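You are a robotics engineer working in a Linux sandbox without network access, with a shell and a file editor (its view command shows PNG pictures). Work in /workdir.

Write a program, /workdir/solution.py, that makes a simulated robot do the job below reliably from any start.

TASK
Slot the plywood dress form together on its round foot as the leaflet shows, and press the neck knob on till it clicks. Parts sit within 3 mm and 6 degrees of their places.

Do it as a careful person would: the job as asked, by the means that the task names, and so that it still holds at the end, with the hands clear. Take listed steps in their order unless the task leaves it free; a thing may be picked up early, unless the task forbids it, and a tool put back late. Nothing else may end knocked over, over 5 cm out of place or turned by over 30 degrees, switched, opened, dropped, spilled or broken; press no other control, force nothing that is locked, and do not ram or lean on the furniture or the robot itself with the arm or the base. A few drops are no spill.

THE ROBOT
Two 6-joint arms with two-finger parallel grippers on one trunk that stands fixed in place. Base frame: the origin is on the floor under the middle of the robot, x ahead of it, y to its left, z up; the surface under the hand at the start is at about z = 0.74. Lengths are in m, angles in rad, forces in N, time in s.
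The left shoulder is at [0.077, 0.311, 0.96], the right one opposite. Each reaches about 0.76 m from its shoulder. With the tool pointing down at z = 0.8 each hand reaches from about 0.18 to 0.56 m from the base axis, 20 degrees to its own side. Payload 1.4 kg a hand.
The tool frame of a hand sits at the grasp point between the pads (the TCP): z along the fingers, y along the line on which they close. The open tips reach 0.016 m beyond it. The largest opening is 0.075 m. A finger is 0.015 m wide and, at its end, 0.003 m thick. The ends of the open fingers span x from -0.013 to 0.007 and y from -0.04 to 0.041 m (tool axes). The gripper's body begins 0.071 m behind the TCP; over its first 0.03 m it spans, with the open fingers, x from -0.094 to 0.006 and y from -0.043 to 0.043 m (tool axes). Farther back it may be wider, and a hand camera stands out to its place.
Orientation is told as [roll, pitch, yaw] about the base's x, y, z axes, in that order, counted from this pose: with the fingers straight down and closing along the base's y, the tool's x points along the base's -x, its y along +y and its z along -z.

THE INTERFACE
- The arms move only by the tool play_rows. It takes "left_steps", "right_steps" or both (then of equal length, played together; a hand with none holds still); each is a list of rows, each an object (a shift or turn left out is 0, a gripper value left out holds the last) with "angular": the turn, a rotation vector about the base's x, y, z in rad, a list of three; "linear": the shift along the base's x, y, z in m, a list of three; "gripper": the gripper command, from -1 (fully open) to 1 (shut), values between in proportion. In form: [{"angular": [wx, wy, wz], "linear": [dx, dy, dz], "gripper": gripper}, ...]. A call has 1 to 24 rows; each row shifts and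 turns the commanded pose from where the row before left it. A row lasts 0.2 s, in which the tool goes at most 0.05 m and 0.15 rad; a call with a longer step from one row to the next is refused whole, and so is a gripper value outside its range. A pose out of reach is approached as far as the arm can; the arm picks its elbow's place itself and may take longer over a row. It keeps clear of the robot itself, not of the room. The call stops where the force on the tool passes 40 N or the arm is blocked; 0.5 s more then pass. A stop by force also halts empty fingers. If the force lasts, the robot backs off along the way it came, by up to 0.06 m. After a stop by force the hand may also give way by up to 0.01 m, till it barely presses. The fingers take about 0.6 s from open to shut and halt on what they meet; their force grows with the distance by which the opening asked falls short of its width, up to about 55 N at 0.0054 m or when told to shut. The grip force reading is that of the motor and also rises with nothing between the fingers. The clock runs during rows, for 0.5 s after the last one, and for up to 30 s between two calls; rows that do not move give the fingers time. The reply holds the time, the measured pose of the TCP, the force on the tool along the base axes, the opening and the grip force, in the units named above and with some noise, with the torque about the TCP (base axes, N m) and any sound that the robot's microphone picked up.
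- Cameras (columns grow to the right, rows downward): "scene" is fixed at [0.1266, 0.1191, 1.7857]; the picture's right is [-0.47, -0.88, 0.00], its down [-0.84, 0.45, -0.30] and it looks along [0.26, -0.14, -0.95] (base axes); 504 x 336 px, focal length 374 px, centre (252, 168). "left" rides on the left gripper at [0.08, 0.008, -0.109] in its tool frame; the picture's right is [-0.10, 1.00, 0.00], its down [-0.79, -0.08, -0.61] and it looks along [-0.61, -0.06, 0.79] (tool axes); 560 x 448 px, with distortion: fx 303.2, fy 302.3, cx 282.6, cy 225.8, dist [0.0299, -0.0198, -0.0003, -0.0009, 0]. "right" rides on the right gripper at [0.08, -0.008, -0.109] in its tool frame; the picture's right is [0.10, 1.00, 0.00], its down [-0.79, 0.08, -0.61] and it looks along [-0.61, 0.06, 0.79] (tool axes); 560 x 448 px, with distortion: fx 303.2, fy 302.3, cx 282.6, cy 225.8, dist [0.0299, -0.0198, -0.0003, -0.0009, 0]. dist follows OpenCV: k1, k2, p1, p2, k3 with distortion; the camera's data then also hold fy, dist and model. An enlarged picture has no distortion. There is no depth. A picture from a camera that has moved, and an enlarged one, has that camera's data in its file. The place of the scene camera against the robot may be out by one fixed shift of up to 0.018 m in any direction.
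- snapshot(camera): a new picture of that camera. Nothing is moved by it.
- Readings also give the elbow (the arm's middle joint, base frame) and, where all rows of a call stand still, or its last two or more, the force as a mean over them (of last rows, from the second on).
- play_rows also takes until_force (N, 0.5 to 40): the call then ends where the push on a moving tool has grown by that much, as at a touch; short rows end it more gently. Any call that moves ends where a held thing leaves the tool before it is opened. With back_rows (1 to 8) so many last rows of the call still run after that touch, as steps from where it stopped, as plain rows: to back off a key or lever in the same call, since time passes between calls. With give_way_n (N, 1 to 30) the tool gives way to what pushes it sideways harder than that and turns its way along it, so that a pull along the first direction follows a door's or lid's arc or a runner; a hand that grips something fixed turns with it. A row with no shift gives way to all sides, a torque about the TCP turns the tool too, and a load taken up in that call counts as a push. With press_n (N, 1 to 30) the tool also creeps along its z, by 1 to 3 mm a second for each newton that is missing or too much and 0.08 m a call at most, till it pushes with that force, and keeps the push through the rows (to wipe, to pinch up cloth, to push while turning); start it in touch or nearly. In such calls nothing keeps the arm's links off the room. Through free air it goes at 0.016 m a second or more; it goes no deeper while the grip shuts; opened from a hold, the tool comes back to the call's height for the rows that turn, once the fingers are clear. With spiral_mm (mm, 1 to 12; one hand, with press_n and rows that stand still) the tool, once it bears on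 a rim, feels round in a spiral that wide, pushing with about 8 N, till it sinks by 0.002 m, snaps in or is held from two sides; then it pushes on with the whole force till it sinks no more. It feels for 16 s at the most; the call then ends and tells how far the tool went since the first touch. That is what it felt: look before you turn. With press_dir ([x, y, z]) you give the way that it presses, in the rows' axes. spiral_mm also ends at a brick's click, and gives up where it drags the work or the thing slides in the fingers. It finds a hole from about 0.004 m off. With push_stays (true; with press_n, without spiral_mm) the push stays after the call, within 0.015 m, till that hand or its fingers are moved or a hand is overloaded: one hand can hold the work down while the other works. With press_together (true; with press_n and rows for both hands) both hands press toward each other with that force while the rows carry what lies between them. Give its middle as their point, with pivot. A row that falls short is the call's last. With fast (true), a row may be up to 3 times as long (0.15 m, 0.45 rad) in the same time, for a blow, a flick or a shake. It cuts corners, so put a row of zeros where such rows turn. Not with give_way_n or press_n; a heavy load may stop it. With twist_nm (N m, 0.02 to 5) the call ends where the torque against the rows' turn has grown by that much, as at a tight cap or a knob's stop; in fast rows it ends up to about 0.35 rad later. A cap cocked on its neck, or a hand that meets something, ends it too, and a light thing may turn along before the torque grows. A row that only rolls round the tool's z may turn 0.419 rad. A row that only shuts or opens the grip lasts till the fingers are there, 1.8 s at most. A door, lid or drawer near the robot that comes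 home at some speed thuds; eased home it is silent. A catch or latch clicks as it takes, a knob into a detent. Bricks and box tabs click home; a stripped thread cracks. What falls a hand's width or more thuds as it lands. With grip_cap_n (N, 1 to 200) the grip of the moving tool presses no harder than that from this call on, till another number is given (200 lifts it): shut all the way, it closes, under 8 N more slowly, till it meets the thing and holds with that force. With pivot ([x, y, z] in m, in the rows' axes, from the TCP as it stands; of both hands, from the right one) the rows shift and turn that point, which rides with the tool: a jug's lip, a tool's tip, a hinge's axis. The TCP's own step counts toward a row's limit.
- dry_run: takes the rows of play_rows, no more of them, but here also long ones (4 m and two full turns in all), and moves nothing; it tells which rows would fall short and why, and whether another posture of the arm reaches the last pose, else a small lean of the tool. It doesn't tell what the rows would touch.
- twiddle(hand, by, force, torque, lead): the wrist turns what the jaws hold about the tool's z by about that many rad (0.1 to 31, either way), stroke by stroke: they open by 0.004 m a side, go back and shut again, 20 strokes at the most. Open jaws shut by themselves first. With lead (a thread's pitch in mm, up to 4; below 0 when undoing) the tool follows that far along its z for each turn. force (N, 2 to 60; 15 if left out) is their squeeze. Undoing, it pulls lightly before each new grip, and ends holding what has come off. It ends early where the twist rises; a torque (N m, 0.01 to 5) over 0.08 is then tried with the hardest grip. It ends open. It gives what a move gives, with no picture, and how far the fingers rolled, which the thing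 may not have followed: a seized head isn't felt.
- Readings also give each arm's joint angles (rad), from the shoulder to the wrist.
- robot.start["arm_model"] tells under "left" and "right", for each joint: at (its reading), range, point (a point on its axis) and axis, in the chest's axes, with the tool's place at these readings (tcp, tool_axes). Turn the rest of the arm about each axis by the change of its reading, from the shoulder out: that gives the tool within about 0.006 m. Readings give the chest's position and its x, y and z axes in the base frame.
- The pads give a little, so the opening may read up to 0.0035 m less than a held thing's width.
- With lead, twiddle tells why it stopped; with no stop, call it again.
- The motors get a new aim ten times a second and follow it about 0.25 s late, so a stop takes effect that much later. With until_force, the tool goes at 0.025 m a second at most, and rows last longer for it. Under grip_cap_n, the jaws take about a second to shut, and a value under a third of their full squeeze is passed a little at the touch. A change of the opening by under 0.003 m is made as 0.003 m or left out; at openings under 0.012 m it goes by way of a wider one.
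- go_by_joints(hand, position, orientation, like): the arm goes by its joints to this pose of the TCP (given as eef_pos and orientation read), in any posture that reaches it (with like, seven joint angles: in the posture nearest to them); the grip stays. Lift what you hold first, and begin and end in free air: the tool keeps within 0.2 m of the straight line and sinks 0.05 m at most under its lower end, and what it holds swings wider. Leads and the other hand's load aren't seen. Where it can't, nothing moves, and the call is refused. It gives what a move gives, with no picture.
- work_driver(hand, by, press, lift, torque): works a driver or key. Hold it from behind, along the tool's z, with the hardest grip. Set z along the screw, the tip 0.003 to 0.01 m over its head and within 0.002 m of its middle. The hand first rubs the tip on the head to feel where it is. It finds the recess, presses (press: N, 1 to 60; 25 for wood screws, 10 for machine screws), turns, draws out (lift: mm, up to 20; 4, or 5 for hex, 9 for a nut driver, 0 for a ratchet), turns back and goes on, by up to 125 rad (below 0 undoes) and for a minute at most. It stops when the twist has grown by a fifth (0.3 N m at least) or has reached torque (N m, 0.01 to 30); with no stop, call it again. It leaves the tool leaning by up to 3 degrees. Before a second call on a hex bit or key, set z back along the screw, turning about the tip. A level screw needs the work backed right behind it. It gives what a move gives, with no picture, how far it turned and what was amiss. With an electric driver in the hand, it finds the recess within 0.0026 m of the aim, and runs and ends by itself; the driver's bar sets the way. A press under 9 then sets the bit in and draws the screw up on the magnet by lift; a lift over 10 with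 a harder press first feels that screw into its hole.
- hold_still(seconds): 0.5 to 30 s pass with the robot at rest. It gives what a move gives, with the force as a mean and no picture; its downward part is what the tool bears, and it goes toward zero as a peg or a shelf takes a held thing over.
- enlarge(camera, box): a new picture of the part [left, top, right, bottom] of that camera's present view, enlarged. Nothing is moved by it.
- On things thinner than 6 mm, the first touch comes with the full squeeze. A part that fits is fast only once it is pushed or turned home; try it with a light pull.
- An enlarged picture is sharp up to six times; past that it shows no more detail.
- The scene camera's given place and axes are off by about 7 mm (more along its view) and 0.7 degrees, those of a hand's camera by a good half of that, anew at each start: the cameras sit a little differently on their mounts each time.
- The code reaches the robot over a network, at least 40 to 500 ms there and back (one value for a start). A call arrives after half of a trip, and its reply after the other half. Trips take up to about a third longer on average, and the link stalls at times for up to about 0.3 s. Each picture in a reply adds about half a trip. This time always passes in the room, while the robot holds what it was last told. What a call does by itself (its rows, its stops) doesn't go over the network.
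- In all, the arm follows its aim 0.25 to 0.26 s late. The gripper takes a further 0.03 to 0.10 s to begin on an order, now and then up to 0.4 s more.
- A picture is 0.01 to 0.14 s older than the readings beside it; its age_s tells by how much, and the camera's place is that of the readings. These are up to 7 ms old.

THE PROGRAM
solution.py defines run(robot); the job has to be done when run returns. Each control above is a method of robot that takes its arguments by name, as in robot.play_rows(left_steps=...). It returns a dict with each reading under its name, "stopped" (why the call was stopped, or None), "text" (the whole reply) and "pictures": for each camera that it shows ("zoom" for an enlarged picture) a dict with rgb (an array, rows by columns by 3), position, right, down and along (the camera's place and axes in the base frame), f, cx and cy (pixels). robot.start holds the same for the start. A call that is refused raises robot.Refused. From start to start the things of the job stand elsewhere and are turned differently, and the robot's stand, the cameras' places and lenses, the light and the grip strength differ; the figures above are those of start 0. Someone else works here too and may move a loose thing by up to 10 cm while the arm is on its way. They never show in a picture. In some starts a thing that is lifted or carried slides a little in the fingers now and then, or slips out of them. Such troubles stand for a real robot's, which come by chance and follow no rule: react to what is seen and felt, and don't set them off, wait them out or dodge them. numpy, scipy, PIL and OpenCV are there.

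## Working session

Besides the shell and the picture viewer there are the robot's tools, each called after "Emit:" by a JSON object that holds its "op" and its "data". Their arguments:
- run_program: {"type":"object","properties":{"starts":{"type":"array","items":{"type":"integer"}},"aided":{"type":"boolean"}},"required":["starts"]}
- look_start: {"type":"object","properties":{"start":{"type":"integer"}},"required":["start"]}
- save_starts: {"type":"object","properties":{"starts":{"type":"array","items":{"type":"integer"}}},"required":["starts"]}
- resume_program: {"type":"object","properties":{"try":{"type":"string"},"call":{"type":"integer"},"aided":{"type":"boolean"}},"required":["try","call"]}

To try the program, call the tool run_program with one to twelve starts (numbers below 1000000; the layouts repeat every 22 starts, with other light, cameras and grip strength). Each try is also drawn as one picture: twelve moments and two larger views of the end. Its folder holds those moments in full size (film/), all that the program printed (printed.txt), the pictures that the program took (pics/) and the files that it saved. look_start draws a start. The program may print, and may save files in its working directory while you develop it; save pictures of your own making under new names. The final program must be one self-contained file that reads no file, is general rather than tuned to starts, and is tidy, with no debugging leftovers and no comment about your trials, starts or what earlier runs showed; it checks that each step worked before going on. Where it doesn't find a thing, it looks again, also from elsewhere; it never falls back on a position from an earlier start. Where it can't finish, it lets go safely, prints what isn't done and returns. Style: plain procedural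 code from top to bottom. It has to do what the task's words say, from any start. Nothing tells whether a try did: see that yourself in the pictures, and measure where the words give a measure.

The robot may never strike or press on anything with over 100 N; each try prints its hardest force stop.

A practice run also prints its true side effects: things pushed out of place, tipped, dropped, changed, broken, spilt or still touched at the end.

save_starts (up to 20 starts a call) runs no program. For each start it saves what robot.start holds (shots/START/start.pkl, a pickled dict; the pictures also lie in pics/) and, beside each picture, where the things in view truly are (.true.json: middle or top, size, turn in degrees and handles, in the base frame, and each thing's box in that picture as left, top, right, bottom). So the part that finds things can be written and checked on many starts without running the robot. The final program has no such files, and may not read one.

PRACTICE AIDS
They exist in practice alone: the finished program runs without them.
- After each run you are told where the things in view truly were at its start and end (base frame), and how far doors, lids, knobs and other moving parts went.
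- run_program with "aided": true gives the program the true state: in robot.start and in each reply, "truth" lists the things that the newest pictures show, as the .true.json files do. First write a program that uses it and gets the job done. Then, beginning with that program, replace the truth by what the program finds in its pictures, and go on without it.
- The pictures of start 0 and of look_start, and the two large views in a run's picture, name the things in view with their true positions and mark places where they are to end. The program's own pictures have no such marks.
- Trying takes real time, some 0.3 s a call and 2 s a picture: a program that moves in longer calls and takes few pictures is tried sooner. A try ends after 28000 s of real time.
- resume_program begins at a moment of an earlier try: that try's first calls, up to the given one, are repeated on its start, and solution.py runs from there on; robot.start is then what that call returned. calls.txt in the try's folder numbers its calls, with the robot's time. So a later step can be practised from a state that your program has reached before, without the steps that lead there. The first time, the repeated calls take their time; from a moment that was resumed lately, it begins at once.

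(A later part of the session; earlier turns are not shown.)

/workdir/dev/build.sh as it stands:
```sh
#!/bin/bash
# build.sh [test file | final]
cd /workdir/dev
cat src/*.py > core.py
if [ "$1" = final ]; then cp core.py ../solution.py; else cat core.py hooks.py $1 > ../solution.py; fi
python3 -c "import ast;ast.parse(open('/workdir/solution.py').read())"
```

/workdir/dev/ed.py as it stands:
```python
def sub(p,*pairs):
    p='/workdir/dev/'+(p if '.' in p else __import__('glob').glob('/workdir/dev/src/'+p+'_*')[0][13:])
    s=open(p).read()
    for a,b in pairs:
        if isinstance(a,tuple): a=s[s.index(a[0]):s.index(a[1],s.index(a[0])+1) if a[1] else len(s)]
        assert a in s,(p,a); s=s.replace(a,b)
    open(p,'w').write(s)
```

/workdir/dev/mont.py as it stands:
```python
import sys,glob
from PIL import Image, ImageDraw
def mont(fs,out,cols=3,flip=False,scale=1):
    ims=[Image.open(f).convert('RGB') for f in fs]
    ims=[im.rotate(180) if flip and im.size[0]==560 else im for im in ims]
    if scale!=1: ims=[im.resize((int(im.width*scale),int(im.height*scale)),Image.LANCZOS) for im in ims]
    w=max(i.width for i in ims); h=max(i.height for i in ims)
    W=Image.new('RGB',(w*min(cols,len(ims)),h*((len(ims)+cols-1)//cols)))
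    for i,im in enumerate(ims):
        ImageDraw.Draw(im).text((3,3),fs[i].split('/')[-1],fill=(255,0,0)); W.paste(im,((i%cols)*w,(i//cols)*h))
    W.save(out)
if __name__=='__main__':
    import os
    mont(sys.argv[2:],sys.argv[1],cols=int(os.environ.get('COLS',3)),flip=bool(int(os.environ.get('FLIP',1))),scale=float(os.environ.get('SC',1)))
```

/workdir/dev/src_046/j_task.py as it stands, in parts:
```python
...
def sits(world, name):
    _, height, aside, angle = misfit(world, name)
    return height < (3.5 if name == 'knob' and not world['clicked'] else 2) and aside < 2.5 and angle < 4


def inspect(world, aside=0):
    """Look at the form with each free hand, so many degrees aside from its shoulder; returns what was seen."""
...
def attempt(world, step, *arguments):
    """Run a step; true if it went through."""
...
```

View /tmp/last.png

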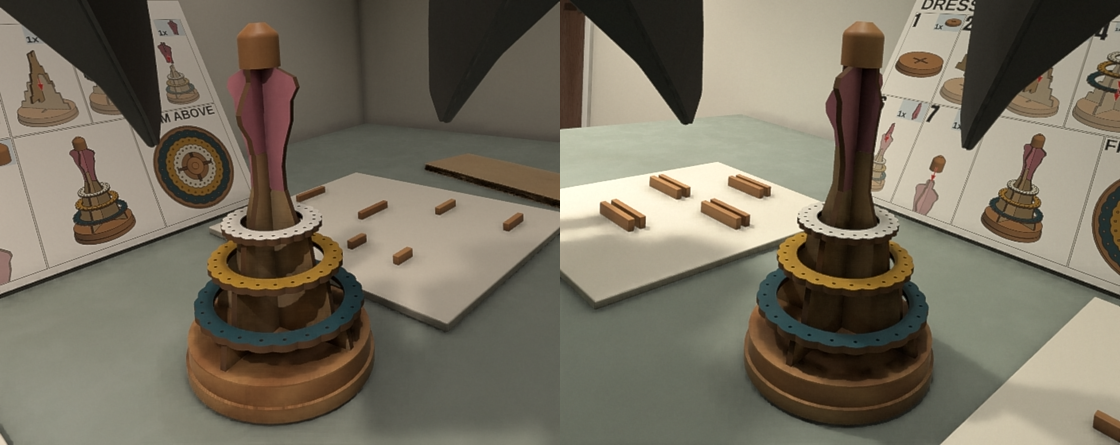

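```bash
cd /workdir/dev; cat ed.py; cat > /tmp/e1.py <<'E'
from ed import sub
sub('j', (('def report(world):', "    unfitted = ["), '''def last_look(world, seen):
    """Note what is seen of the form, from further sides as long as a part is unseen or seems out of its seat."""
    for aside in (0, 35, -35):
        seen |= inspect(world, aside)
        if all(name in seen and sits(world, name) for name in world['seated']):
            return


def report(world):
    """Have a last look at the form and say what is not done."""
    seen = set()
    if world['seated']:
        attempt(world, last_look, seen)
'''), ("    attempt(world, report)\n", "    report(world)\n"))
E
PYTHONPATH=$PYTHONPATH:/workdir/dev python3 /tmp/e1.py; sed -n '/^def last_look/,/^def attempt/p' src/j_task.py
```

```text
def sub(p,*pairs):
    p='/workdir/dev/'+(p if '.' in p else __import__('glob').glob('/workdir/dev/src/'+p+'_*')[0][13:])
    s=open(p).read()
    for a,b in pairs:
        if isinstance(a,tuple): a=s[s.index(a[0]):s.index(a[1],s.index(a[0])+1) if a[1] else len(s)]
        assert a in s,(p,a); s=s.replace(a,b)
    open(p,'w').write(s)
def last_look(world, seen):
    """Note what is seen of the form, from further sides as long as a part is unseen or seems out of its seat."""
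    for aside in (0, 35, -35):
        seen |= inspect(world, aside)
        if all(name in seen and sits(world, name) for name in world['seated']):
            return


def report(world):
    """Have a last look at the form and say what is not done."""
    seen = set()
    if world['seated']:
        attempt(world, last_look, seen)
    unfitted = [name for name in SEATS if name not in world['seated'] or name in seen and not sits(world, name)]
    unseen = [name for name in world['seated'] if name not in seen]
    for what, names in (('not done: not in its seat', unfitted), ('not confirmed by the last look', unseen)):
        if names:
            print(f'{what}: {", ".join(names)}')
    print('done: the knob has clicked' if world['clicked'] else 'not done: the knob has not clicked')


def attempt(world, step, *arguments):
```

```bash
cd /workdir/dev; ./build.sh
```

```text
(no output)
```

Emit:
{"op": "run_program", "data": {"starts": [90012,90013,90014,90015,90016,90017,90018,90019,90020,90021,90022,90011], "aided": false}}

```text
start 90012: the program ran to its end; ended at 1002 s after 511 calls; force stops 0; side effects: none; picture: runs/047_start90012/film.png
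truly, at the start (base frame, m): weighted round foot middle [0.531, 0.041, 0.751], turned -117.0 degrees; short skirt panel middle [0.469, 0.301, 0.799], turned -100.0 degrees; tall skirt panel middle [0.622, 0.274, 0.811], turned -100.0 degrees; wide bodice panel middle [0.557, 0.336, 0.792], turned -100.0 degrees; narrow bodice panel middle [0.539, 0.236, 0.78], turned -100.0 degrees; large hoop middle [0.606, -0.212, 0.758], turned -89.0 degrees; middle hoop middle [0.467, -0.266, 0.758], turned -89.0 degrees; small hoop middle [0.494, -0.139, 0.758], turned -89.0 degrees; neck knob middle [0.362, -0.288, 0.753], turned -15.0 degrees; dress panel board middle [0.528, 0.291, 0.75], turned -100.0 degrees; cardboard base middle [0.622, -0.46, 0.745], turned 95.0 degrees; dress hoop board middle [0.535, -0.203, 0.748], turned -89.0 degrees
truly, at the end (base frame, m): weighted round foot middle [0.534, 0.038, 0.751], turned -71.0 degrees; short skirt panel middle [0.535, 0.038, 0.801], turned -71.0 degrees; tall skirt panel middle [0.535, 0.038, 0.813], turned -161.0 degrees; wide bodice panel middle [0.535, 0.038, 0.896], turned -71.0 degrees; narrow bodice panel middle [0.538, 0.039, 0.908], turned -161.0 degrees; large hoop middle [0.535, 0.038, 0.78], turned -53.0 degrees; middle hoop middle [0.534, 0.038, 0.806], turned -44.0 degrees; small hoop middle [0.535, 0.038, 0.83], turned -45.0 degrees; neck knob middle [0.535, 0.038, 0.941], turned 93.0 degrees; dress panel board middle [0.528, 0.291, 0.75], turned -100.0 degrees; dress hoop board middle [0.535, -0.203, 0.748], turned -89.0 degrees; cardboard base middle [0.622, -0.46, 0.745], turned 95.0 degrees
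[v19 c58] SETDOWN knob [0.35 0.02 0.75] 1
[v41 c130] SAY turned 48
[v177 c508] done: the knob has clicked
views 177 calls 511 real 891 sim 1001.9

start 90013: the program ran to its end; ended at 927 s after 549 calls; force stops 0; side effects: none; picture: runs/047_start90013/film.png
truly, at the start (base frame, m): weighted round foot middle [0.47, 0.026, 0.751], turned 142.0 degrees; short skirt panel middle [0.454, 0.256, 0.799], turned -91.0 degrees; tall skirt panel middle [0.609, 0.252, 0.811], turned -91.0 degrees; wide bodice panel middle [0.535, 0.304, 0.792], turned -91.0 degrees; narrow bodice panel middle [0.533, 0.202, 0.78], turned -91.0 degrees; large hoop middle [0.61, -0.215, 0.758], turned -90.0 degrees; middle hoop middle [0.47, -0.267, 0.758], turned -90.0 degrees; small hoop middle [0.5, -0.14, 0.758], turned -90.0 degrees; neck knob middle [0.588, -0.327, 0.761], turned -84.0 degrees; dress panel board middle [0.514, 0.254, 0.75], turned -91.0 degrees; cardboard base middle [0.584, -0.457, 0.745], turned 74.0 degrees
truly, at the end (base frame, m): weighted round foot middle [0.474, 0.028, 0.751], turned 115.0 degrees; short skirt panel middle [0.475, 0.028, 0.801], turned -155.0 degrees; tall skirt panel middle [0.475, 0.027, 0.813], turned -65.0 degrees; wide bodice panel middle [0.475, 0.027, 0.896], turned -155.0 degrees; narrow bodice panel middle [0.473, 0.03, 0.908], turned -65.0 degrees; large hoop middle [0.475, 0.028, 0.78], turned -107.0 degrees; middle hoop middle [0.474, 0.027, 0.806], turned -102.0 degrees; small hoop middle [0.475, 0.028, 0.83], turned -8.0 degrees; neck knob middle [0.475, 0.027, 0.941], turned -30.0 degrees; dress panel board middle [0.514, 0.254, 0.75], turned -91.0 degrees; cardboard base middle [0.584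, -0.457, 0.745], turned 74.0 degrees; dress hoop board middle [0.54, -0.205, 0.748], turned -90.0 degrees
[v31 c93] SAY turned -28
[v76 c205] SAY None ["right hand out of reach, approached as far as the arm can: row 2 (row 2: the arm can't take that pose from this posture; short by 0.006 m and 0.0 rad)"]
[v76 c206] setback: the right hand was held up
[v191 c546] done: the knob has clicked
views 191 calls 549 real 902 sim 926.7

start 90014: the program ran to its end; ended at 996 s after 524 calls; force stops 0; side effects: none; picture: runs/047_start90014/film.png
truly, at the start (base frame, m): weighted round foot middle [0.541, 0.037, 0.751], turned -66.0 degrees; short skirt panel middle [0.489, 0.301, 0.799], turned -92.0 degrees; tall skirt panel middle [0.644, 0.296, 0.811], turned -92.0 degrees; wide bodice panel middle [0.571, 0.348, 0.792], turned -92.0 degrees; narrow bodice panel middle [0.567, 0.247, 0.78], turned -92.0 degrees; large hoop middle [0.61, -0.215, 0.758], turned -90.0 degrees; middle hoop middle [0.47, -0.267, 0.758], turned -90.0 degrees; small hoop middle [0.5, -0.14, 0.758], turned -90.0 degrees; neck knob middle [0.413, -0.135, 0.761], turned 79.0 degrees; cardboard base middle [0.48, -0.423, 0.745], turned 89.0 degrees; dress panel board middle [0.549, 0.299, 0.75], turned -92.0 degrees; dress hoop board middle [0.54, -0.205, 0.748], turned -90.0 degrees
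truly, at the end (base frame, m): weighted round foot middle [0.541, 0.037, 0.751], turned -66.0 degrees; short skirt panel middle [0.541, 0.037, 0.801], turned -156.0 degrees; tall skirt panel middle [0.541, 0.037, 0.813], turned -66.0 degrees; wide bodice panel middle [0.541, 0.037, 0.896], turned -156.0 degrees; narrow bodice panel middle [0.54, 0.041, 0.908], turned -66.0 degrees; large hoop middle [0.541, 0.037, 0.78], turned -44.0 degrees; middle hoop middle [0.54, 0.037, 0.806], turned -29.0 degrees; small hoop middle [0.541, 0.038, 0.83], turned -39.0 degrees; neck knob middle [0.541, 0.037, 0.941], turned 168.0 degrees; cardboard base middle [0.48, -0.423, 0.745], turned 89.0 degrees; dress panel board middle [0.549, 0.299, 0.75], turned -92.0 degrees; dress hoop board middle [0.54, -0.205, 0.748], turned -90.0 degrees
[v180 c521] done: the knob has clicked
views 180 calls 524 real 905 sim 996.1

start 90015: the program ran to its end; ended at 852 s after 565 calls; force stops 0; side effects: none; picture: runs/047_start90015/film.png
truly, at the start (base frame, m): weighted round foot middle [0.498, 0.033, 0.751], turned -30.0 degrees; short skirt panel middle [0.474, 0.296, 0.799], turned -95.0 degrees; tall skirt panel middle [0.629, 0.283, 0.811], turned -95.0 degrees; wide bodice panel middle [0.558, 0.339, 0.792], turned -95.0 degrees; narrow bodice panel middle [0.55, 0.238, 0.78], turned -95.0 degrees; large hoop middle [0.61, -0.215, 0.758], turned -90.0 degrees; middle hoop middle [0.47, -0.267, 0.758], turned -90.0 degrees; small hoop middle [0.5, -0.14, 0.758], turned -90.0 degrees; neck knob middle [0.327, -0.118, 0.753], turned -85.0 degrees; dress hoop board middle [0.54, -0.205, 0.748], turned -90.0 degrees; dress panel board middle [0.534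, 0.291, 0.75], turned -95.0 degrees
truly, at the end (base frame, m): weighted round foot middle [0.5, 0.031, 0.751], turned -4.0 degrees; short skirt panel middle [0.5, 0.031, 0.801], turned -94.0 degrees; tall skirt panel middle [0.5, 0.031, 0.813], turned 176.0 degrees; wide bodice panel middle [0.5, 0.032, 0.896], turned -94.0 degrees; narrow bodice panel middle [0.503, 0.032, 0.908], turned 176.0 degrees; large hoop middle [0.501, 0.032, 0.78], turned -75.0 degrees; middle hoop middle [0.5, 0.031, 0.806], turned -76.0 degrees; small hoop middle [0.5, 0.032, 0.83], turned -36.0 degrees; neck knob middle [0.5, 0.032, 0.941], turned -170.0 degrees; dress panel board middle [0.534, 0.291, 0.75], turned -95.0 degrees; cardboard base middle [0.576, -0.457, 0.745], turned 61.0 degrees; dress hoop board middle [0.54, -0.205, 0.748], turned -90.0 degrees
[v30 c98] SAY turned 28
[v99 c257] SETDOWN middle hoop [ 0.36 -0.13  0.76] 5
[v208 c562] done: the knob has clicked
views 208 calls 565 real 1199 sim 851.9

start 90016: the program ran to its end; ended at 892 s after 514 calls; force stops 0; side effects: none; picture: runs/047_start90016/film.png
truly, at the start (base frame, m): weighted round foot middle [0.516, 0.042, 0.751], turned 130.0 degrees; short skirt panel middle [0.476, 0.292, 0.799], turned -90.0 degrees; tall skirt panel middle [0.631, 0.293, 0.811], turned -90.0 degrees; wide bodice panel middle [0.556, 0.342, 0.792], turned -90.0 degrees; narrow bodice panel middle [0.556, 0.241, 0.78], turned -90.0 degrees; large hoop middle [0.61, -0.219, 0.758], turned -92.0 degrees; middle hoop middle [0.468, -0.267, 0.758], turned -92.0 degrees; small hoop middle [0.502, -0.141, 0.758], turned -92.0 degrees; neck knob middle [0.361, -0.235, 0.753], turned -76.0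 degrees; cardboard base middle [0.549, -0.461, 0.745], turned 77.0 degrees; dress panel board middle [0.536, 0.292, 0.75], turned -90.0 degrees; dress hoop board middle [0.54, -0.207, 0.748], turned -92.0 degrees
truly, at the end (base frame, m): weighted round foot middle [0.517, 0.043, 0.751], turned 120.0 degrees; short skirt panel middle [0.517, 0.043, 0.801], turned -150.0 degrees; tall skirt panel middle [0.517, 0.043, 0.813], turned -60.0 degrees; wide bodice panel middle [0.518, 0.043, 0.896], turned -151.0 degrees; narrow bodice panel middle [0.516, 0.046, 0.908], turned -61.0 degrees; large hoop middle [0.518, 0.042, 0.78], turned -26.0 degrees; middle hoop middle [0.516, 0.043, 0.806], turned -18.0 degrees; small hoop middle [0.517, 0.043, 0.83], turned -28.0 degrees; neck knob middle [0.518, 0.042, 0.941], turned 153.0 degrees; cardboard base middle [0.549, -0.461, 0.745], turned 77.0 degrees; dress panel board middle [0.536, 0.292, 0.75], turned -90.0 degrees; dress hoop board middle [0.54, -0.207, 0.748], turned -92.0 degrees
[v21 c64] SETDOWN knob [0.35 0.02 0.75] 1
[v41 c131] SAY turned -12
[v187 c511] done: the knob has clicked
views 187 calls 514 real 881 sim 892.0

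start 90017: the program ran to its end; ended at 817 s after 443 calls; force stops 0; side effects: none; picture: runs/047_start90017/film.png
truly, at the start (base frame, m): weighted round foot middle [0.468, 0.153, 0.751], turned -106.0 degrees; short skirt panel middle [0.485, 0.387, 0.799], turned -91.0 degrees; tall skirt panel middle [0.64, 0.383, 0.811], turned -91.0 degrees; wide bodice panel middle [0.566, 0.435, 0.792], turned -91.0 degrees; narrow bodice panel middle [0.563, 0.334, 0.78], turned -91.0 degrees; large hoop middle [0.61, -0.115, 0.758], turned -90.0 degrees; middle hoop middle [0.47, -0.167, 0.758], turned -90.0 degrees; small hoop middle [0.5, -0.04, 0.758], turned -90.0 degrees; neck knob middle [0.408, -0.055, 0.761], turned 2.0 degrees; cardboard base middle [0.618, -0.344, 0.745], turned 103.0 degrees; dress panel board middle [0.545, 0.386, 0.75], turned -91.0 degrees; dress hoop board middle [0.54, -0.105, 0.748], turned -90.0 degrees
truly, at the end (base frame, m): weighted round foot middle [0.469, 0.153, 0.751], turned -87.0 degrees; short skirt panel middle [0.469, 0.153, 0.801], turned -87.0 degrees; tall skirt panel middle [0.469, 0.153, 0.813], turned -177.0 degrees; wide bodice panel middle [0.469, 0.153, 0.896], turned -86.0 degrees; narrow bodice panel middle [0.472, 0.153, 0.908], turned -176.0 degrees; large hoop middle [0.47, 0.152, 0.78], turned -59.0 degrees; middle hoop middle [0.47, 0.153, 0.806], turned -128.0 degrees; small hoop middle [0.47, 0.153, 0.83], turned -134.0 degrees; neck knob middle [0.469, 0.153, 0.941], turned 40.0 degrees; dress panel board middle [0.544, 0.386, 0.75], turned -91.0 degrees; cardboard base middle [0.618, -0.344, 0.745], turned 103.0 degrees
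[v28 c102] SAY turned 20
[v154 c440] done: the knob has clicked
views 154 calls 443 real 770 sim 817.2

start 90018: the program ran to its end; ended at 815 s after 551 calls; force stops 0; side effects: none; picture: runs/047_start90018/film.png
truly, at the start (base frame, m): weighted round foot middle [0.47, 0.014, 0.751], turned 9.0 degrees; short skirt panel middle [0.454, 0.27, 0.799], turned -92.0 degrees; tall skirt panel middle [0.609, 0.263, 0.811], turned -92.0 degrees; wide bodice panel middle [0.536, 0.316, 0.792], turned -92.0 degrees; narrow bodice panel middle [0.532, 0.215, 0.78], turned -92.0 degrees; large hoop middle [0.61, -0.215, 0.758], turned -90.0 degrees; middle hoop middle [0.47, -0.267, 0.758], turned -90.0 degrees; small hoop middle [0.5, -0.14, 0.758], turned -90.0 degrees; neck knob middle [0.405, -0.114, 0.761], turned 19.0 degrees; dress hoop board middle [0.54, -0.205, 0.748], turned -90.0 degrees; dress panel board middle [0.514, 0.267, 0.75], turned -92.0 degrees
truly, at the end (base frame, m): weighted round foot middle [0.47, 0.014, 0.751], turned 9.0 degrees; short skirt panel middle [0.47, 0.014, 0.801], turned -171.0 degrees; tall skirt panel middle [0.47, 0.014, 0.813], turned -81.0 degrees; wide bodice panel middle [0.469, 0.013, 0.896], turned -171.0 degrees; narrow bodice panel middle [0.469, 0.017, 0.908], turned -81.0 degrees; large hoop middle [0.469, 0.014, 0.78], turned -13.0 degrees; middle hoop middle [0.469, 0.013, 0.806], turned -118.0 degrees; small hoop middle [0.469, 0.014, 0.83], turned -48.0 degrees; neck knob middle [0.469, 0.013, 0.941], turned 42.0 degrees; dress panel board middle [0.514, 0.267, 0.75], turned -92.0 degrees; cardboard base middle [0.621, -0.436, 0.745], turned 95.0 degrees; dress hoop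 board middle [0.54, -0.205, 0.748], turned -90.0 degrees
[v205 c548] done: the knob has clicked
views 205 calls 551 real 906 sim 815.2

start 90019: the program ran to its end; ended at 913 s after 521 calls; force stops 0; side effects: none; picture: runs/047_start90019/film.png
truly, at the start (base frame, m): weighted round foot middle [0.522, 0.036, 0.751], turned -94.0 degrees; short skirt panel middle [0.471, 0.279, 0.799], turned -91.0 degrees; tall skirt panel middle [0.626, 0.277, 0.811], turned -91.0 degrees; wide bodice panel middle [0.552, 0.328, 0.792], turned -91.0 degrees; narrow bodice panel middle [0.55, 0.226, 0.78], turned -91.0 degrees; large hoop middle [0.61, -0.215, 0.758], turned -90.0 degrees; middle hoop middle [0.47, -0.267, 0.758], turned -90.0 degrees; small hoop middle [0.5, -0.14, 0.758], turned -90.0 degrees; neck knob middle [0.52, -0.081, 0.761], turned -91.0 degrees; cardboard base middle [0.566, -0.461, 0.745], turned 90.0 degrees; dress panel board middle [0.531, 0.278, 0.75], turned -91.0 degrees; dress hoop board middle [0.54, -0.205, 0.748], turned -90.0 degrees
truly, at the end (base frame, m): weighted round foot middle [0.522, 0.035, 0.751], turned -84.0 degrees; short skirt panel middle [0.522, 0.034, 0.801], turned -84.0 degrees; tall skirt panel middle [0.522, 0.035, 0.813], turned -174.0 degrees; wide bodice panel middle [0.522, 0.034, 0.896], turned -84.0 degrees; narrow bodice panel middle [0.525, 0.034, 0.908], turned -174.0 degrees; large hoop middle [0.523, 0.035, 0.78], turned -72.0 degrees; middle hoop middle [0.522, 0.035, 0.806], turned -46.0 degrees; small hoop middle [0.522, 0.035, 0.83], turned -42.0 degrees; neck knob middle [0.522, 0.034, 0.941], turned -85.0 degrees; cardboard base middle [0.566, -0.461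, 0.745], turned 90.0 degrees; dress panel board middle [0.531, 0.278, 0.75], turned -91.0 degrees; dress hoop board middle [0.54, -0.205, 0.748], turned -90.0 degrees
[v11 c44] SETDOWN knob [0.35 0.02 0.75] 1
[v35 c114] SAY turned 12
[v181 c518] done: the knob has clicked
views 181 calls 521 real 886 sim 912.9

start 90020: the program ran to its end; ended at 843 s after 551 calls; force stops 0; side effects: none; picture: runs/047_start90020/film.png
truly, at the start (base frame, m): weighted round foot middle [0.576, 0.028, 0.751], turned -31.0 degrees; short skirt panel middle [0.469, 0.255, 0.799], turned -90.0 degrees; tall skirt panel middle [0.624, 0.256, 0.811], turned -90.0 degrees; wide bodice panel middle [0.548, 0.305, 0.792], turned -90.0 degrees; narrow bodice panel middle [0.549, 0.204, 0.78], turned -90.0 degrees; large hoop middle [0.61, -0.215, 0.758], turned -90.0 degrees; middle hoop middle [0.47, -0.267, 0.758], turned -90.0 degrees; small hoop middle [0.5, -0.14, 0.758], turned -90.0 degrees; neck knob middle [0.411, -0.115, 0.761], turned -156.0 degrees; cardboard base middle [0.54, -0.424, 0.745], turned 94.0 degrees; dress panel board middle [0.529, 0.255, 0.75], turned -90.0 degrees
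truly, at the end (base frame, m): weighted round foot middle [0.579, 0.027, 0.751], turned -73.0 degrees; short skirt panel middle [0.579, 0.027, 0.801], turned -163.0 degrees; tall skirt panel middle [0.579, 0.026, 0.813], turned -73.0 degrees; wide bodice panel middle [0.579, 0.026, 0.896], turned -163.0 degrees; narrow bodice panel middle [0.578, 0.03, 0.908], turned -73.0 degrees; large hoop middle [0.579, 0.027, 0.78], turned -21.0 degrees; middle hoop middle [0.578, 0.027, 0.806], turned -46.0 degrees; small hoop middle [0.579, 0.026, 0.83], turned -56.0 degrees; neck knob middle [0.579, 0.026, 0.941], turned -79.0 degrees; cardboard base middle [0.54, -0.424, 0.745], turned 94.0 degrees; dress panel board middle [0.528, 0.255, 0.75], turned -90.0 degrees; dress hoop board middle [0.54, -0.205, 0.748], turned -90.0 degrees
[v32 c108] SAY turned -44
[v189 c548] done: the knob has clicked
views 189 calls 551 real 883 sim 842.5

start 90021: the program ran to its end; ended at 1454 s after 761 calls; force stops 0; side effects: none; picture: runs/047_start90021/film.png
truly, at the start (base frame, m): weighted round foot middle [0.586, 0.057, 0.751], turned 4.0 degrees; short skirt panel middle [0.446, 0.296, 0.799], turned -90.0 degrees; tall skirt panel middle [0.601, 0.295, 0.811], turned -90.0 degrees; wide bodice panel middle [0.526, 0.345, 0.792], turned -90.0 degrees; narrow bodice panel middle [0.525, 0.244, 0.78], turned -90.0 degrees; large hoop middle [0.61, -0.215, 0.758], turned -90.0 degrees; middle hoop middle [0.47, -0.267, 0.758], turned -90.0 degrees; small hoop middle [0.5, -0.14, 0.758], turned -90.0 degrees; neck knob middle [0.386, -0.134, 0.757], turned 8.0 degrees; cardboard base middle [0.562, -0.449, 0.745], turned 102.0 degrees; dress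 panel board middle [0.506, 0.295, 0.75], turned -90.0 degrees; dress hoop board middle [0.54, -0.205, 0.748], turned -90.0 degrees
truly, at the end (base frame, m): weighted round foot middle [0.586, 0.057, 0.751], turned 4.0 degrees; short skirt panel middle [0.586, 0.057, 0.801], turned 4.0 degrees; tall skirt panel middle [0.586, 0.057, 0.813], turned -86.0 degrees; wide bodice panel middle [0.585, 0.056, 0.896], turned -176.0 degrees; narrow bodice panel middle [0.585, 0.06, 0.908], turned -86.0 degrees; large hoop middle [0.586, 0.056, 0.78], turned 63.0 degrees; middle hoop middle [0.586, 0.058, 0.806], turned -46.0 degrees; small hoop middle [0.586, 0.057, 0.83], turned -119.0 degrees; neck knob middle [0.585, 0.056, 0.942], turned 114.0 degrees; dress panel board middle [0.505, 0.295, 0.75], turned -90.0 degrees; cardboard base middle [0.562, -0.449, 0.745], turned 102.0 degrees; dress hoop board middle [0.54, -0.205, 0.748], turned -90.0 degrees
[v21 c56] SAY stopped in row 1 (left hand): the held thing left the tool; the commanded pose is now the measured one []
[v21 c56] setback: the short skirt slipped out of the fingers
[v75 c209] setback: the foot cannot be found
[v125 c358] SETDOWN large hoop [0.39 0.06 0.75] 1
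[v127 c370] setback: the large hoop is not where it was
[v131 c406] setback: the left hand has no free way
[v244 c758] done: the knob has clicked
views 244 calls 761 real 1176 sim 1453.5

start 90022: the program ran to its end; ended at 963 s after 565 calls; force stops 0; side effects: none; picture: runs/047_start90022/film.png
truly, at the start (base frame, m): weighted round foot middle [0.527, 0.034, 0.751], turned 111.0 degrees; short skirt panel middle [0.461, 0.29, 0.799], turned -97.0 degrees; tall skirt panel middle [0.615, 0.272, 0.811], turned -97.0 degrees; wide bodice panel middle [0.546, 0.33, 0.792], turned -97.0 degrees; narrow bodice panel middle [0.534, 0.229, 0.78], turned -97.0 degrees; large hoop middle [0.61, -0.215, 0.758], turned -90.0 degrees; middle hoop middle [0.47, -0.267, 0.758], turned -90.0 degrees; small hoop middle [0.5, -0.14, 0.758], turned -90.0 degrees; neck knob middle [0.407, -0.038, 0.753], turned -33.0 degrees; dress hoop board middle [0.54, -0.205, 0.748], turned -90.0 degrees; dress panel board middle [0.52, 0.283, 0.75], turned -97.0 degrees
truly, at the end (base frame, m): weighted round foot middle [0.529, 0.036, 0.751], turned 109.0 degrees; short skirt panel middle [0.529, 0.036, 0.801], turned -161.0 degrees; tall skirt panel middle [0.529, 0.035, 0.813], turned -71.0 degrees; wide bodice panel middle [0.529, 0.035, 0.896], turned -160.0 degrees; narrow bodice panel middle [0.528, 0.038, 0.908], turned -70.0 degrees; large hoop middle [0.53, 0.036, 0.78], turned -5.0 degrees; middle hoop middle [0.529, 0.035, 0.806], turned -106.0 degrees; small hoop middle [0.529, 0.036, 0.83], turned -38.0 degrees; neck knob middle [0.53, 0.035, 0.941], turned -72.0 degrees; dress panel board middle [0.52, 0.283, 0.75], turned -97.0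 degrees; cardboard base middle [0.616, -0.435, 0.745], turned 106.0 degrees; dress hoop board middle [0.54, -0.205, 0.748], turned -90.0 degrees
[v11 c44] SETDOWN knob [0.35 0.02 0.75] 0
[v67 c177] setback: the tall skirt would not go into its seat
[v97 c259] SETDOWN large hoop [0.39 0.1  0.75] 2
[v204 c562] done: the knob has clicked
views 204 calls 565 real 958 sim 963.1

start 90011: the program ran to its end; ended at 793 s after 488 calls; force stops 0; side effects: none; picture: runs/047_start90011/film.png
truly, at the start (base frame, m): weighted round foot middle [0.476, 0.0, 0.751], turned -79.0 degrees; short skirt panel middle [0.457, 0.272, 0.799], turned -88.0 degrees; tall skirt panel middle [0.612, 0.277, 0.811], turned -88.0 degrees; wide bodice panel middle [0.536, 0.325, 0.792], turned -88.0 degrees; narrow bodice panel middle [0.539, 0.223, 0.78], turned -88.0 degrees; large hoop middle [0.616, -0.223, 0.758], turned -90.0 degrees; middle hoop middle [0.476, -0.274, 0.758], turned -90.0 degrees; small hoop middle [0.507, -0.147, 0.758], turned -90.0 degrees; dress hoop board middle [0.546, -0.212, 0.748], turned -90.0 degrees; cardboard base middle [0.503, -0.433, 0.745], turned 79.0 degrees; dress panel board middle [0.517, 0.274, 0.75], turned -88.0 degrees
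truly, at the end (base frame, m): weighted round foot middle [0.476, 0.0, 0.751], turned -79.0 degrees; short skirt panel middle [0.476, 0.0, 0.801], turned -169.0 degrees; tall skirt panel middle [0.476, 0.0, 0.813], turned -79.0 degrees; wide bodice panel middle [0.476, 0.0, 0.896], turned -168.0 degrees; narrow bodice panel middle [0.476, 0.004, 0.908], turned -78.0 degrees; large hoop middle [0.477, 0.0, 0.78], turned -27.0 degrees; middle hoop middle [0.476, -0.001, 0.806], turned -129.0 degrees; small hoop middle [0.476, 0.0, 0.83], turned -42.0 degrees; neck knob middle [0.476, 0.001, 0.941], turned -66.0 degrees; cardboard base middle [0.503, -0.433, 0.745], turned 79.0 degrees; dress panel board middle [0.517, 0.274, 0.75], turned -88.0 degrees; dress hoop board middle [0.546, -0.212, 0.748], turned -90.0 degrees
[v25 c79] SAY stopped in row 15 (left hand): the held thing left the tool; the commanded pose is now the measured one []
[v25 c79] setback: the tall skirt slipped out of the fingers
[v53 c166] SAY stopped in row 6 (right hand): the held thing left the tool; the commanded pose is now the measured one []
[v53 c166] setback: the large hoop slipped out of the fingers
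[v162 c486] done: the knob has clicked
views 162 calls 489 real 785 sim 792.8
```

```bash
cd /workdir; cat dev/lg.sh; dev/lg.sh 047_start90021 19 30 'DRY' | cut -c1-190 | head -70; grep -n "FOUND\|no foot" runs/047_start90021/log.txt | cut -c1-150 | sed -n 10,60p
```

```text
#!/bin/bash
# lg.sh run from_view to_view [grep -v pattern]
awk -v a=$2 -v b=$3 '/^-- view/{n=$3} n>=a && n<=b' /workdir/runs/$1/log.txt | grep -v -E "${4:-^$}" | sed -E 's/ +/ /g; s/\[ /[/g' | cut -c1-${W:-170}
-- view 19 left f=560 call 47 t=129
 saw short skirt n1 sup 0.97 col 0.98 share 1.00 off [0.18 -0.01 -0.16] [-0.11 0.46 0.06]
 play left 3 rows [-0.61 -0.06 -19.97] at [439.4 296.6 835.1] F [-0.5, 0.9, 0.7] open 0.0749 lag 3 
-- view 20 left f=533 call 49 t=132
 saw short skirt n1 sup 0.96 col 0.98 share 1.00 off [0.34 -0.05 -0.06] [0.47 0.5 0.04]
 play left 1 rows [0. 0. 0.] 1.0 at [439.3 296.1 835.1] F [-0.4, 0.6, 0.6] open 0.0589 lag 3 
 play left 6 rows [0.31 -0.09 39.86] at [437.3 295.8 869.1] F [-0.9, -0.1, -1.0] open 0.0589 lag 4 
-- view 21 left f=506 call 52 t=136
 saw short skirt n1 sup 0.94 col 0.99 share 0.97 off [-3.59 0.01 0.1 ] [-0.39 -3.48 0.25]
 play left 36 rows [143.13 -247.14 -6.49] at [584.7 50.6 868.6] F [-0.2, 0.0, 2.4] open 0.0589 lag 4 
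 play left 5 rows [-3.92 -1.61 -6.04] at [582.4 49.6 866.6] F [-0.6, -0.4, -0.9] open 0.0 lag 0 stopped in row 1 (left hand): the held thing left the tool; the commanded 
SAY stopped in row 1 (left hand): the held thing left the tool; the commanded pose is now the measured one []
setback: the short skirt slipped out of the fingers
 play left 1 rows [0. 0. 0.] at [582.4 49.6 866.6] F [-0.4, 0.4, -1.0] open 0.0 lag 0 
 play right 1 rows [0.93 0.7 -0.68] at [300.7 -426.4 991.8] F [3.0, -1.2, 1.3] open 0.0749 lag 0 
 play left 1 rows [0. 0. 0.] -1.0 at [581.9 49.3 866.9] F [-0.2, 0.8, -0.5] open 0.0749 lag 1 
 play left 31 rows [-177.4 56.84 78.09] at [407.2 107.3 943.8] F [4.0, -3.7, 0.6] open 0.0749 lag 3 
-- view 22 left f=1269 call 63 t=148
 MISS foot n3 sup 0.44 col 0.80 share 1.00 off [-0.04 0.71 -0.2 ] [1.67 2.55 0.6 ]
 play left 29 rows [-103.16 318.34 53.22] at [304.1 424.5 998.2] F [-0.6, -2.5, -2.2] open 0.0749 lag 2 
 play right 29 rows [137.03 376.68 -52.79] at [439.6 -49.1 941.7] F [2.4, 2.2, 1.4] open 0.0749 lag 3 
-- view 23 right f=1231 call 70 t=157
 MISS foot n3 sup 0.51 col 0.79 share 1.00 off [0.67 0.38 -1.09] [2.89 0.67 0.1 ]
 play right 29 rows [-138.65 -377.77 51.37] at [300.8 -427. 991.1] F [1.3, -1.8, 0.5] open 0.0749 lag 2 
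 play left 39 rows [186.64 -368.88 -75.23] at [488. 55.3 920. ] F [2.3, -1.5, 1.0] open 0.0749 lag 3 
-- view 24 left f=512 call 77 t=167
 MISS foot n2 sup 0.55 col 0.89 share 1.00 off [0.01 -0.09 1.2 ] [0.14 0.28 1.64]
 saw panel board n1 sup 0.87 col 1.00 share 0.27 off [-0.2 0.35 -0.22] [-4.52 -1.03 -0.81]
 saw hoop board n1 sup 1.00 col 1.00 share 0.21 off [-0.07 -0.05 0.14] [1.19 -0.83 -0.49]
 no foot [(0.55, 0.89, 1.0), (0.55, 0.9, 1.0), (0.35, 0.87, 1.0), (0.39, 0.88, 1.0)] 0.4s
-- view 25 scene f=1594 call 78 t=170
 MISS foot n2 sup 0.47 col 0.73 share 0.38 off [-0.1 0.04 0. ] [-0.45 -0.88 1.03]
 MISS tall skirt n2 sup 0.01 col 0.07 share 0.18 off [-0.5 -0.34 -2.25] [-0.01 2.08 -0.11]
 saw panel board n2 sup 0.67 col 0.88 share 0.21 off [-0.01 -5.43 0.02] [-2.89 0.05 -0.07]
 saw hoop board n1 sup 1.00 col 1.00 share 0.14 off [0.01 0.04 -0.15] [-1.15 0.07 0.51]
 play left 5 rows [-40.36 -28.82 2.93] at [448.6 29.1 923.8] F [2.7, -2.1, 0.3] open 0.0749 lag 3 
-- view 26 left f=524 call 81 t=173
 MISS foot n2 sup 0.54 col 0.86 share 0.98 off [0.01 0.06 0.71] [-0.11 0.37 1.22]
 saw large hoop n1 sup 0.99 col 0.89 share 0.38 off [0.22 -0.04 -0.29] [0.54 0.14 0.28]
 saw small hoop n1 sup 1.05 col 1.00 share 0.32 off [-0.07 -0.09 -0.15] [-0.11 0.25 0.04]
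 saw panel board n1 sup 0.89 col 1.00 share 0.23 off [-0.03 -0.14 -0.18] [-0.81 -0.36 -0.32]
 saw hoop board n1 sup 0.96 col 0.98 share 0.35 off [0.11 -0.06 0.06] [0.52 0.28 -0.02]
 no foot [(0.54, 0.87, 0.98), (0.54, 0.87, 0.98), (0.36, 0.86, 0.98), (0.39, 0.85, 0.98)] 0.2s
-- view 27 scene f=1543 call 82 t=175
 saw small hoop n1 sup 1.11 col 1.00 share 0.61 off [-0.05 -0.1 0.14] [0.44 -0.72 0.6 ]
 saw panel board n2 sup 0.76 col 0.87 share 0.13 off [-0. -4.39 -0.42] [-1.37 0.01 -0.05]
 saw hoop board n1 sup 1.00 col 1.00 share 0.19 off [0.04 0.03 -0.13] [-0.36 0.1 -0.01]
 play left 13 rows [-124.92 23.15 -1.72] at [323.4 50.2 923.5] F [1.1, -1.0, 0.1] open 0.0749 lag 0 
-- view 28 left f=531 call 85 t=179
 MISS foot n2 sup 0.54 col 0.75 share 0.75 off [0.05 -0. 1.35] [-1.12 0.26 0.95]
 saw small hoop n1 sup 0.90 col 1.00 share 0.35 off [-0.06 -0.14 -0.41] [-0.25 -0.11 -0.06]
 saw knob n2 sup 0.81 col 0.93 share 0.40 off [0.03 0.05 0.51] [0.43 -0.1 0.33]
 saw panel board n2 sup 0.69 col 1.00 share 0.39 off [1. 2.72 0.34] [-1.61 3.96 -1.28]
 saw hoop board n1 sup 0.99 col 0.98 share 0.35 off [0.14 0.01 0.1 ] [0.57 -0.22 -0.08]
-- view 29 scene f=1442 call 86 t=181
 MISS foot n2 sup 0.42 col 0.27 share 0.25 off [-0.02 0.01 -0. ] [0.51 -0.91 0.06]
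 saw small hoop n1 sup 1.12 col 1.00 share 0.30 off [-0.09 -0.17 0.14] [0.44 -0.1 -0.24]
 saw knob n1 sup 0.96 col 0.92 share 1.00 off [-0.73 -0.35 -0.34] [0.28 0.56 -1.21]
 saw hoop board n1 sup 0.94 col 1.00 share 0.26 off [-0.02 0.04 -0.09] [-0.27 0.41 0.13]
 play left 16 rows [152.89 193.78 -1.29] at [477.2 244.3 925.5] F [-1.7, 0.7, 0.4] open 0.0749 lag 3 
-- view 30 left f=530 call 89 t=185
 saw foot n1 sup 0.93 col 0.95 share 0.23 off [0.17 -0.05 0.02] [-0.24 1.52 -0.47]
 saw tall skirt n1 sup 0.93 col 0.96 share 0.80 off [-0.33 0.11 0.23] [-0.47 0.48 0.27]
 saw wide bodice n1 sup 0.94 col 1.00 share 0.96 off [0.12 0.14 -0.1 ] [0.11 -0.02 0.1 ]
 saw narrow bodice n1 sup 0.92 col 1.00 share 1.00 off [0.14 -0.06 0.06] [0. 0.08 0.23]
 saw panel board n1 sup 0.87 col 0.86 share 0.36 off [0.52 -0.47 0.85] [1.62 -0.44 -0.33]
 no foot [(0.28, 0.04, 0.43), (0.25, 0.27, 0.4), (0.15, 0.47, 0.57), (0.19, 0.06, 0.37)] 0.2s
59:   FOUND knob [(0.75, 0.93, 1.0), (0.87, 0.93, 1.0), (0.47, 0.94, 1.0), (0.88, 0.92, 1.0), (0.61, 0.86, 1.0), (0.4, 0.82, 1.0), (0.55, 0.82, 1.0), 
74:   FOUND panel board [(0.99, 0.96, 0.74), (0.99, 0.96, 0.73), (0.7, 0.95, 0.67), (0.99, 0.96, 0.74)] 1.2s [491.89 300.32 743.97] 0
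114:   no foot [(0.55, 0.89, 1.0), (0.55, 0.9, 1.0), (0.35, 0.87, 1.0), (0.39, 0.88, 1.0)] 0.4s
127:   no foot [(0.54, 0.87, 0.98), (0.54, 0.87, 0.98), (0.36, 0.86, 0.98), (0.39, 0.85, 0.98)] 0.2s
151:   no foot [(0.28, 0.04, 0.43), (0.25, 0.27, 0.4), (0.15, 0.47, 0.57), (0.19, 0.06, 0.37)] 0.2s
196:   no foot [(0.12, 0.33, 1.0), (0.16, 0.33, 1.0), (0.1, 0.32, 1.0), (0.11, 0.48, 1.0)] 0.3s
236:   no foot [(0.54, 0.81, 1.0), (0.53, 0.81, 1.0), (0.4, 0.8, 1.0), (0.17, 0.1, 0.2)] 0.3s
253:   no foot [(0.54, 0.85, 1.0), (0.54, 0.85, 1.0), (0.39, 0.84, 1.0), (0.54, 0.82, 1.0)] 0.2s
271:   no foot [(0.53, 0.78, 1.0), (0.55, 0.78, 1.0), (0.52, 0.78, 1.0), (0.51, 0.77, 1.0)] 0.2s
288:   no foot [(0.32, 0.05, 0.58), (0.35, 0.03, 0.71), (0.24, 0.38, 0.44), (0.26, 0.37, 0.46)] 0.3s
295:   no foot [(0.46, 0.56, 0.74)] 0.2s
307:   no foot [(0.56, 0.65, 0.7), (0.55, 0.63, 0.7)] 0.2s
315:   no foot [(0.36, 0.05, 0.35), (0.65, 0.62, 0.56), (0.57, 0.71, 0.59)] 0.1s
330:   no foot [(0.06, 0.84, 0.13), (0.08, 0.73, 0.21), (0.03, 0.89, 0.14), (0.2, 0.65, 0.16)] 0.2s
341:   no foot [(0.11, 0.53, 1.0), (0.09, 0.53, 1.0), (0.13, 0.52, 1.0), (0.09, 0.5, 1.0)] 0.8s
353:   no foot [(0.0, 0.0, 0.0), (0.0, 0.0, 0.0)] 0.0s
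405:   FOUND short skirt [(0.94, 0.99, 1.0), (0.96, 0.99, 0.94), (0.19, 0.76, 0.52), (0.19, 0.79, 0.51), (0.09, 0.64, 0.52), (0.23, 0.75, 0.53), (0.23
631:   FOUND large hoop [(1.14, 0.76, 0.86)] 0.4s [390.46  62.5  743.06] 0
670:   FOUND large hoop [(1.13, 0.92, 1.0)] 0.4s [317.9   62.66 742.76] 0
```

```bash
cd /workdir/runs/047_start90021; FLIP=0 COLS=4 SC=0.6 python3 ../../dev/mont.py /tmp/m.png v020.jpg v021.jpg v022.jpg v023.jpg v024.jpg v025.jpg v026.jpg v027.jpg
```

```text
(no output)
```

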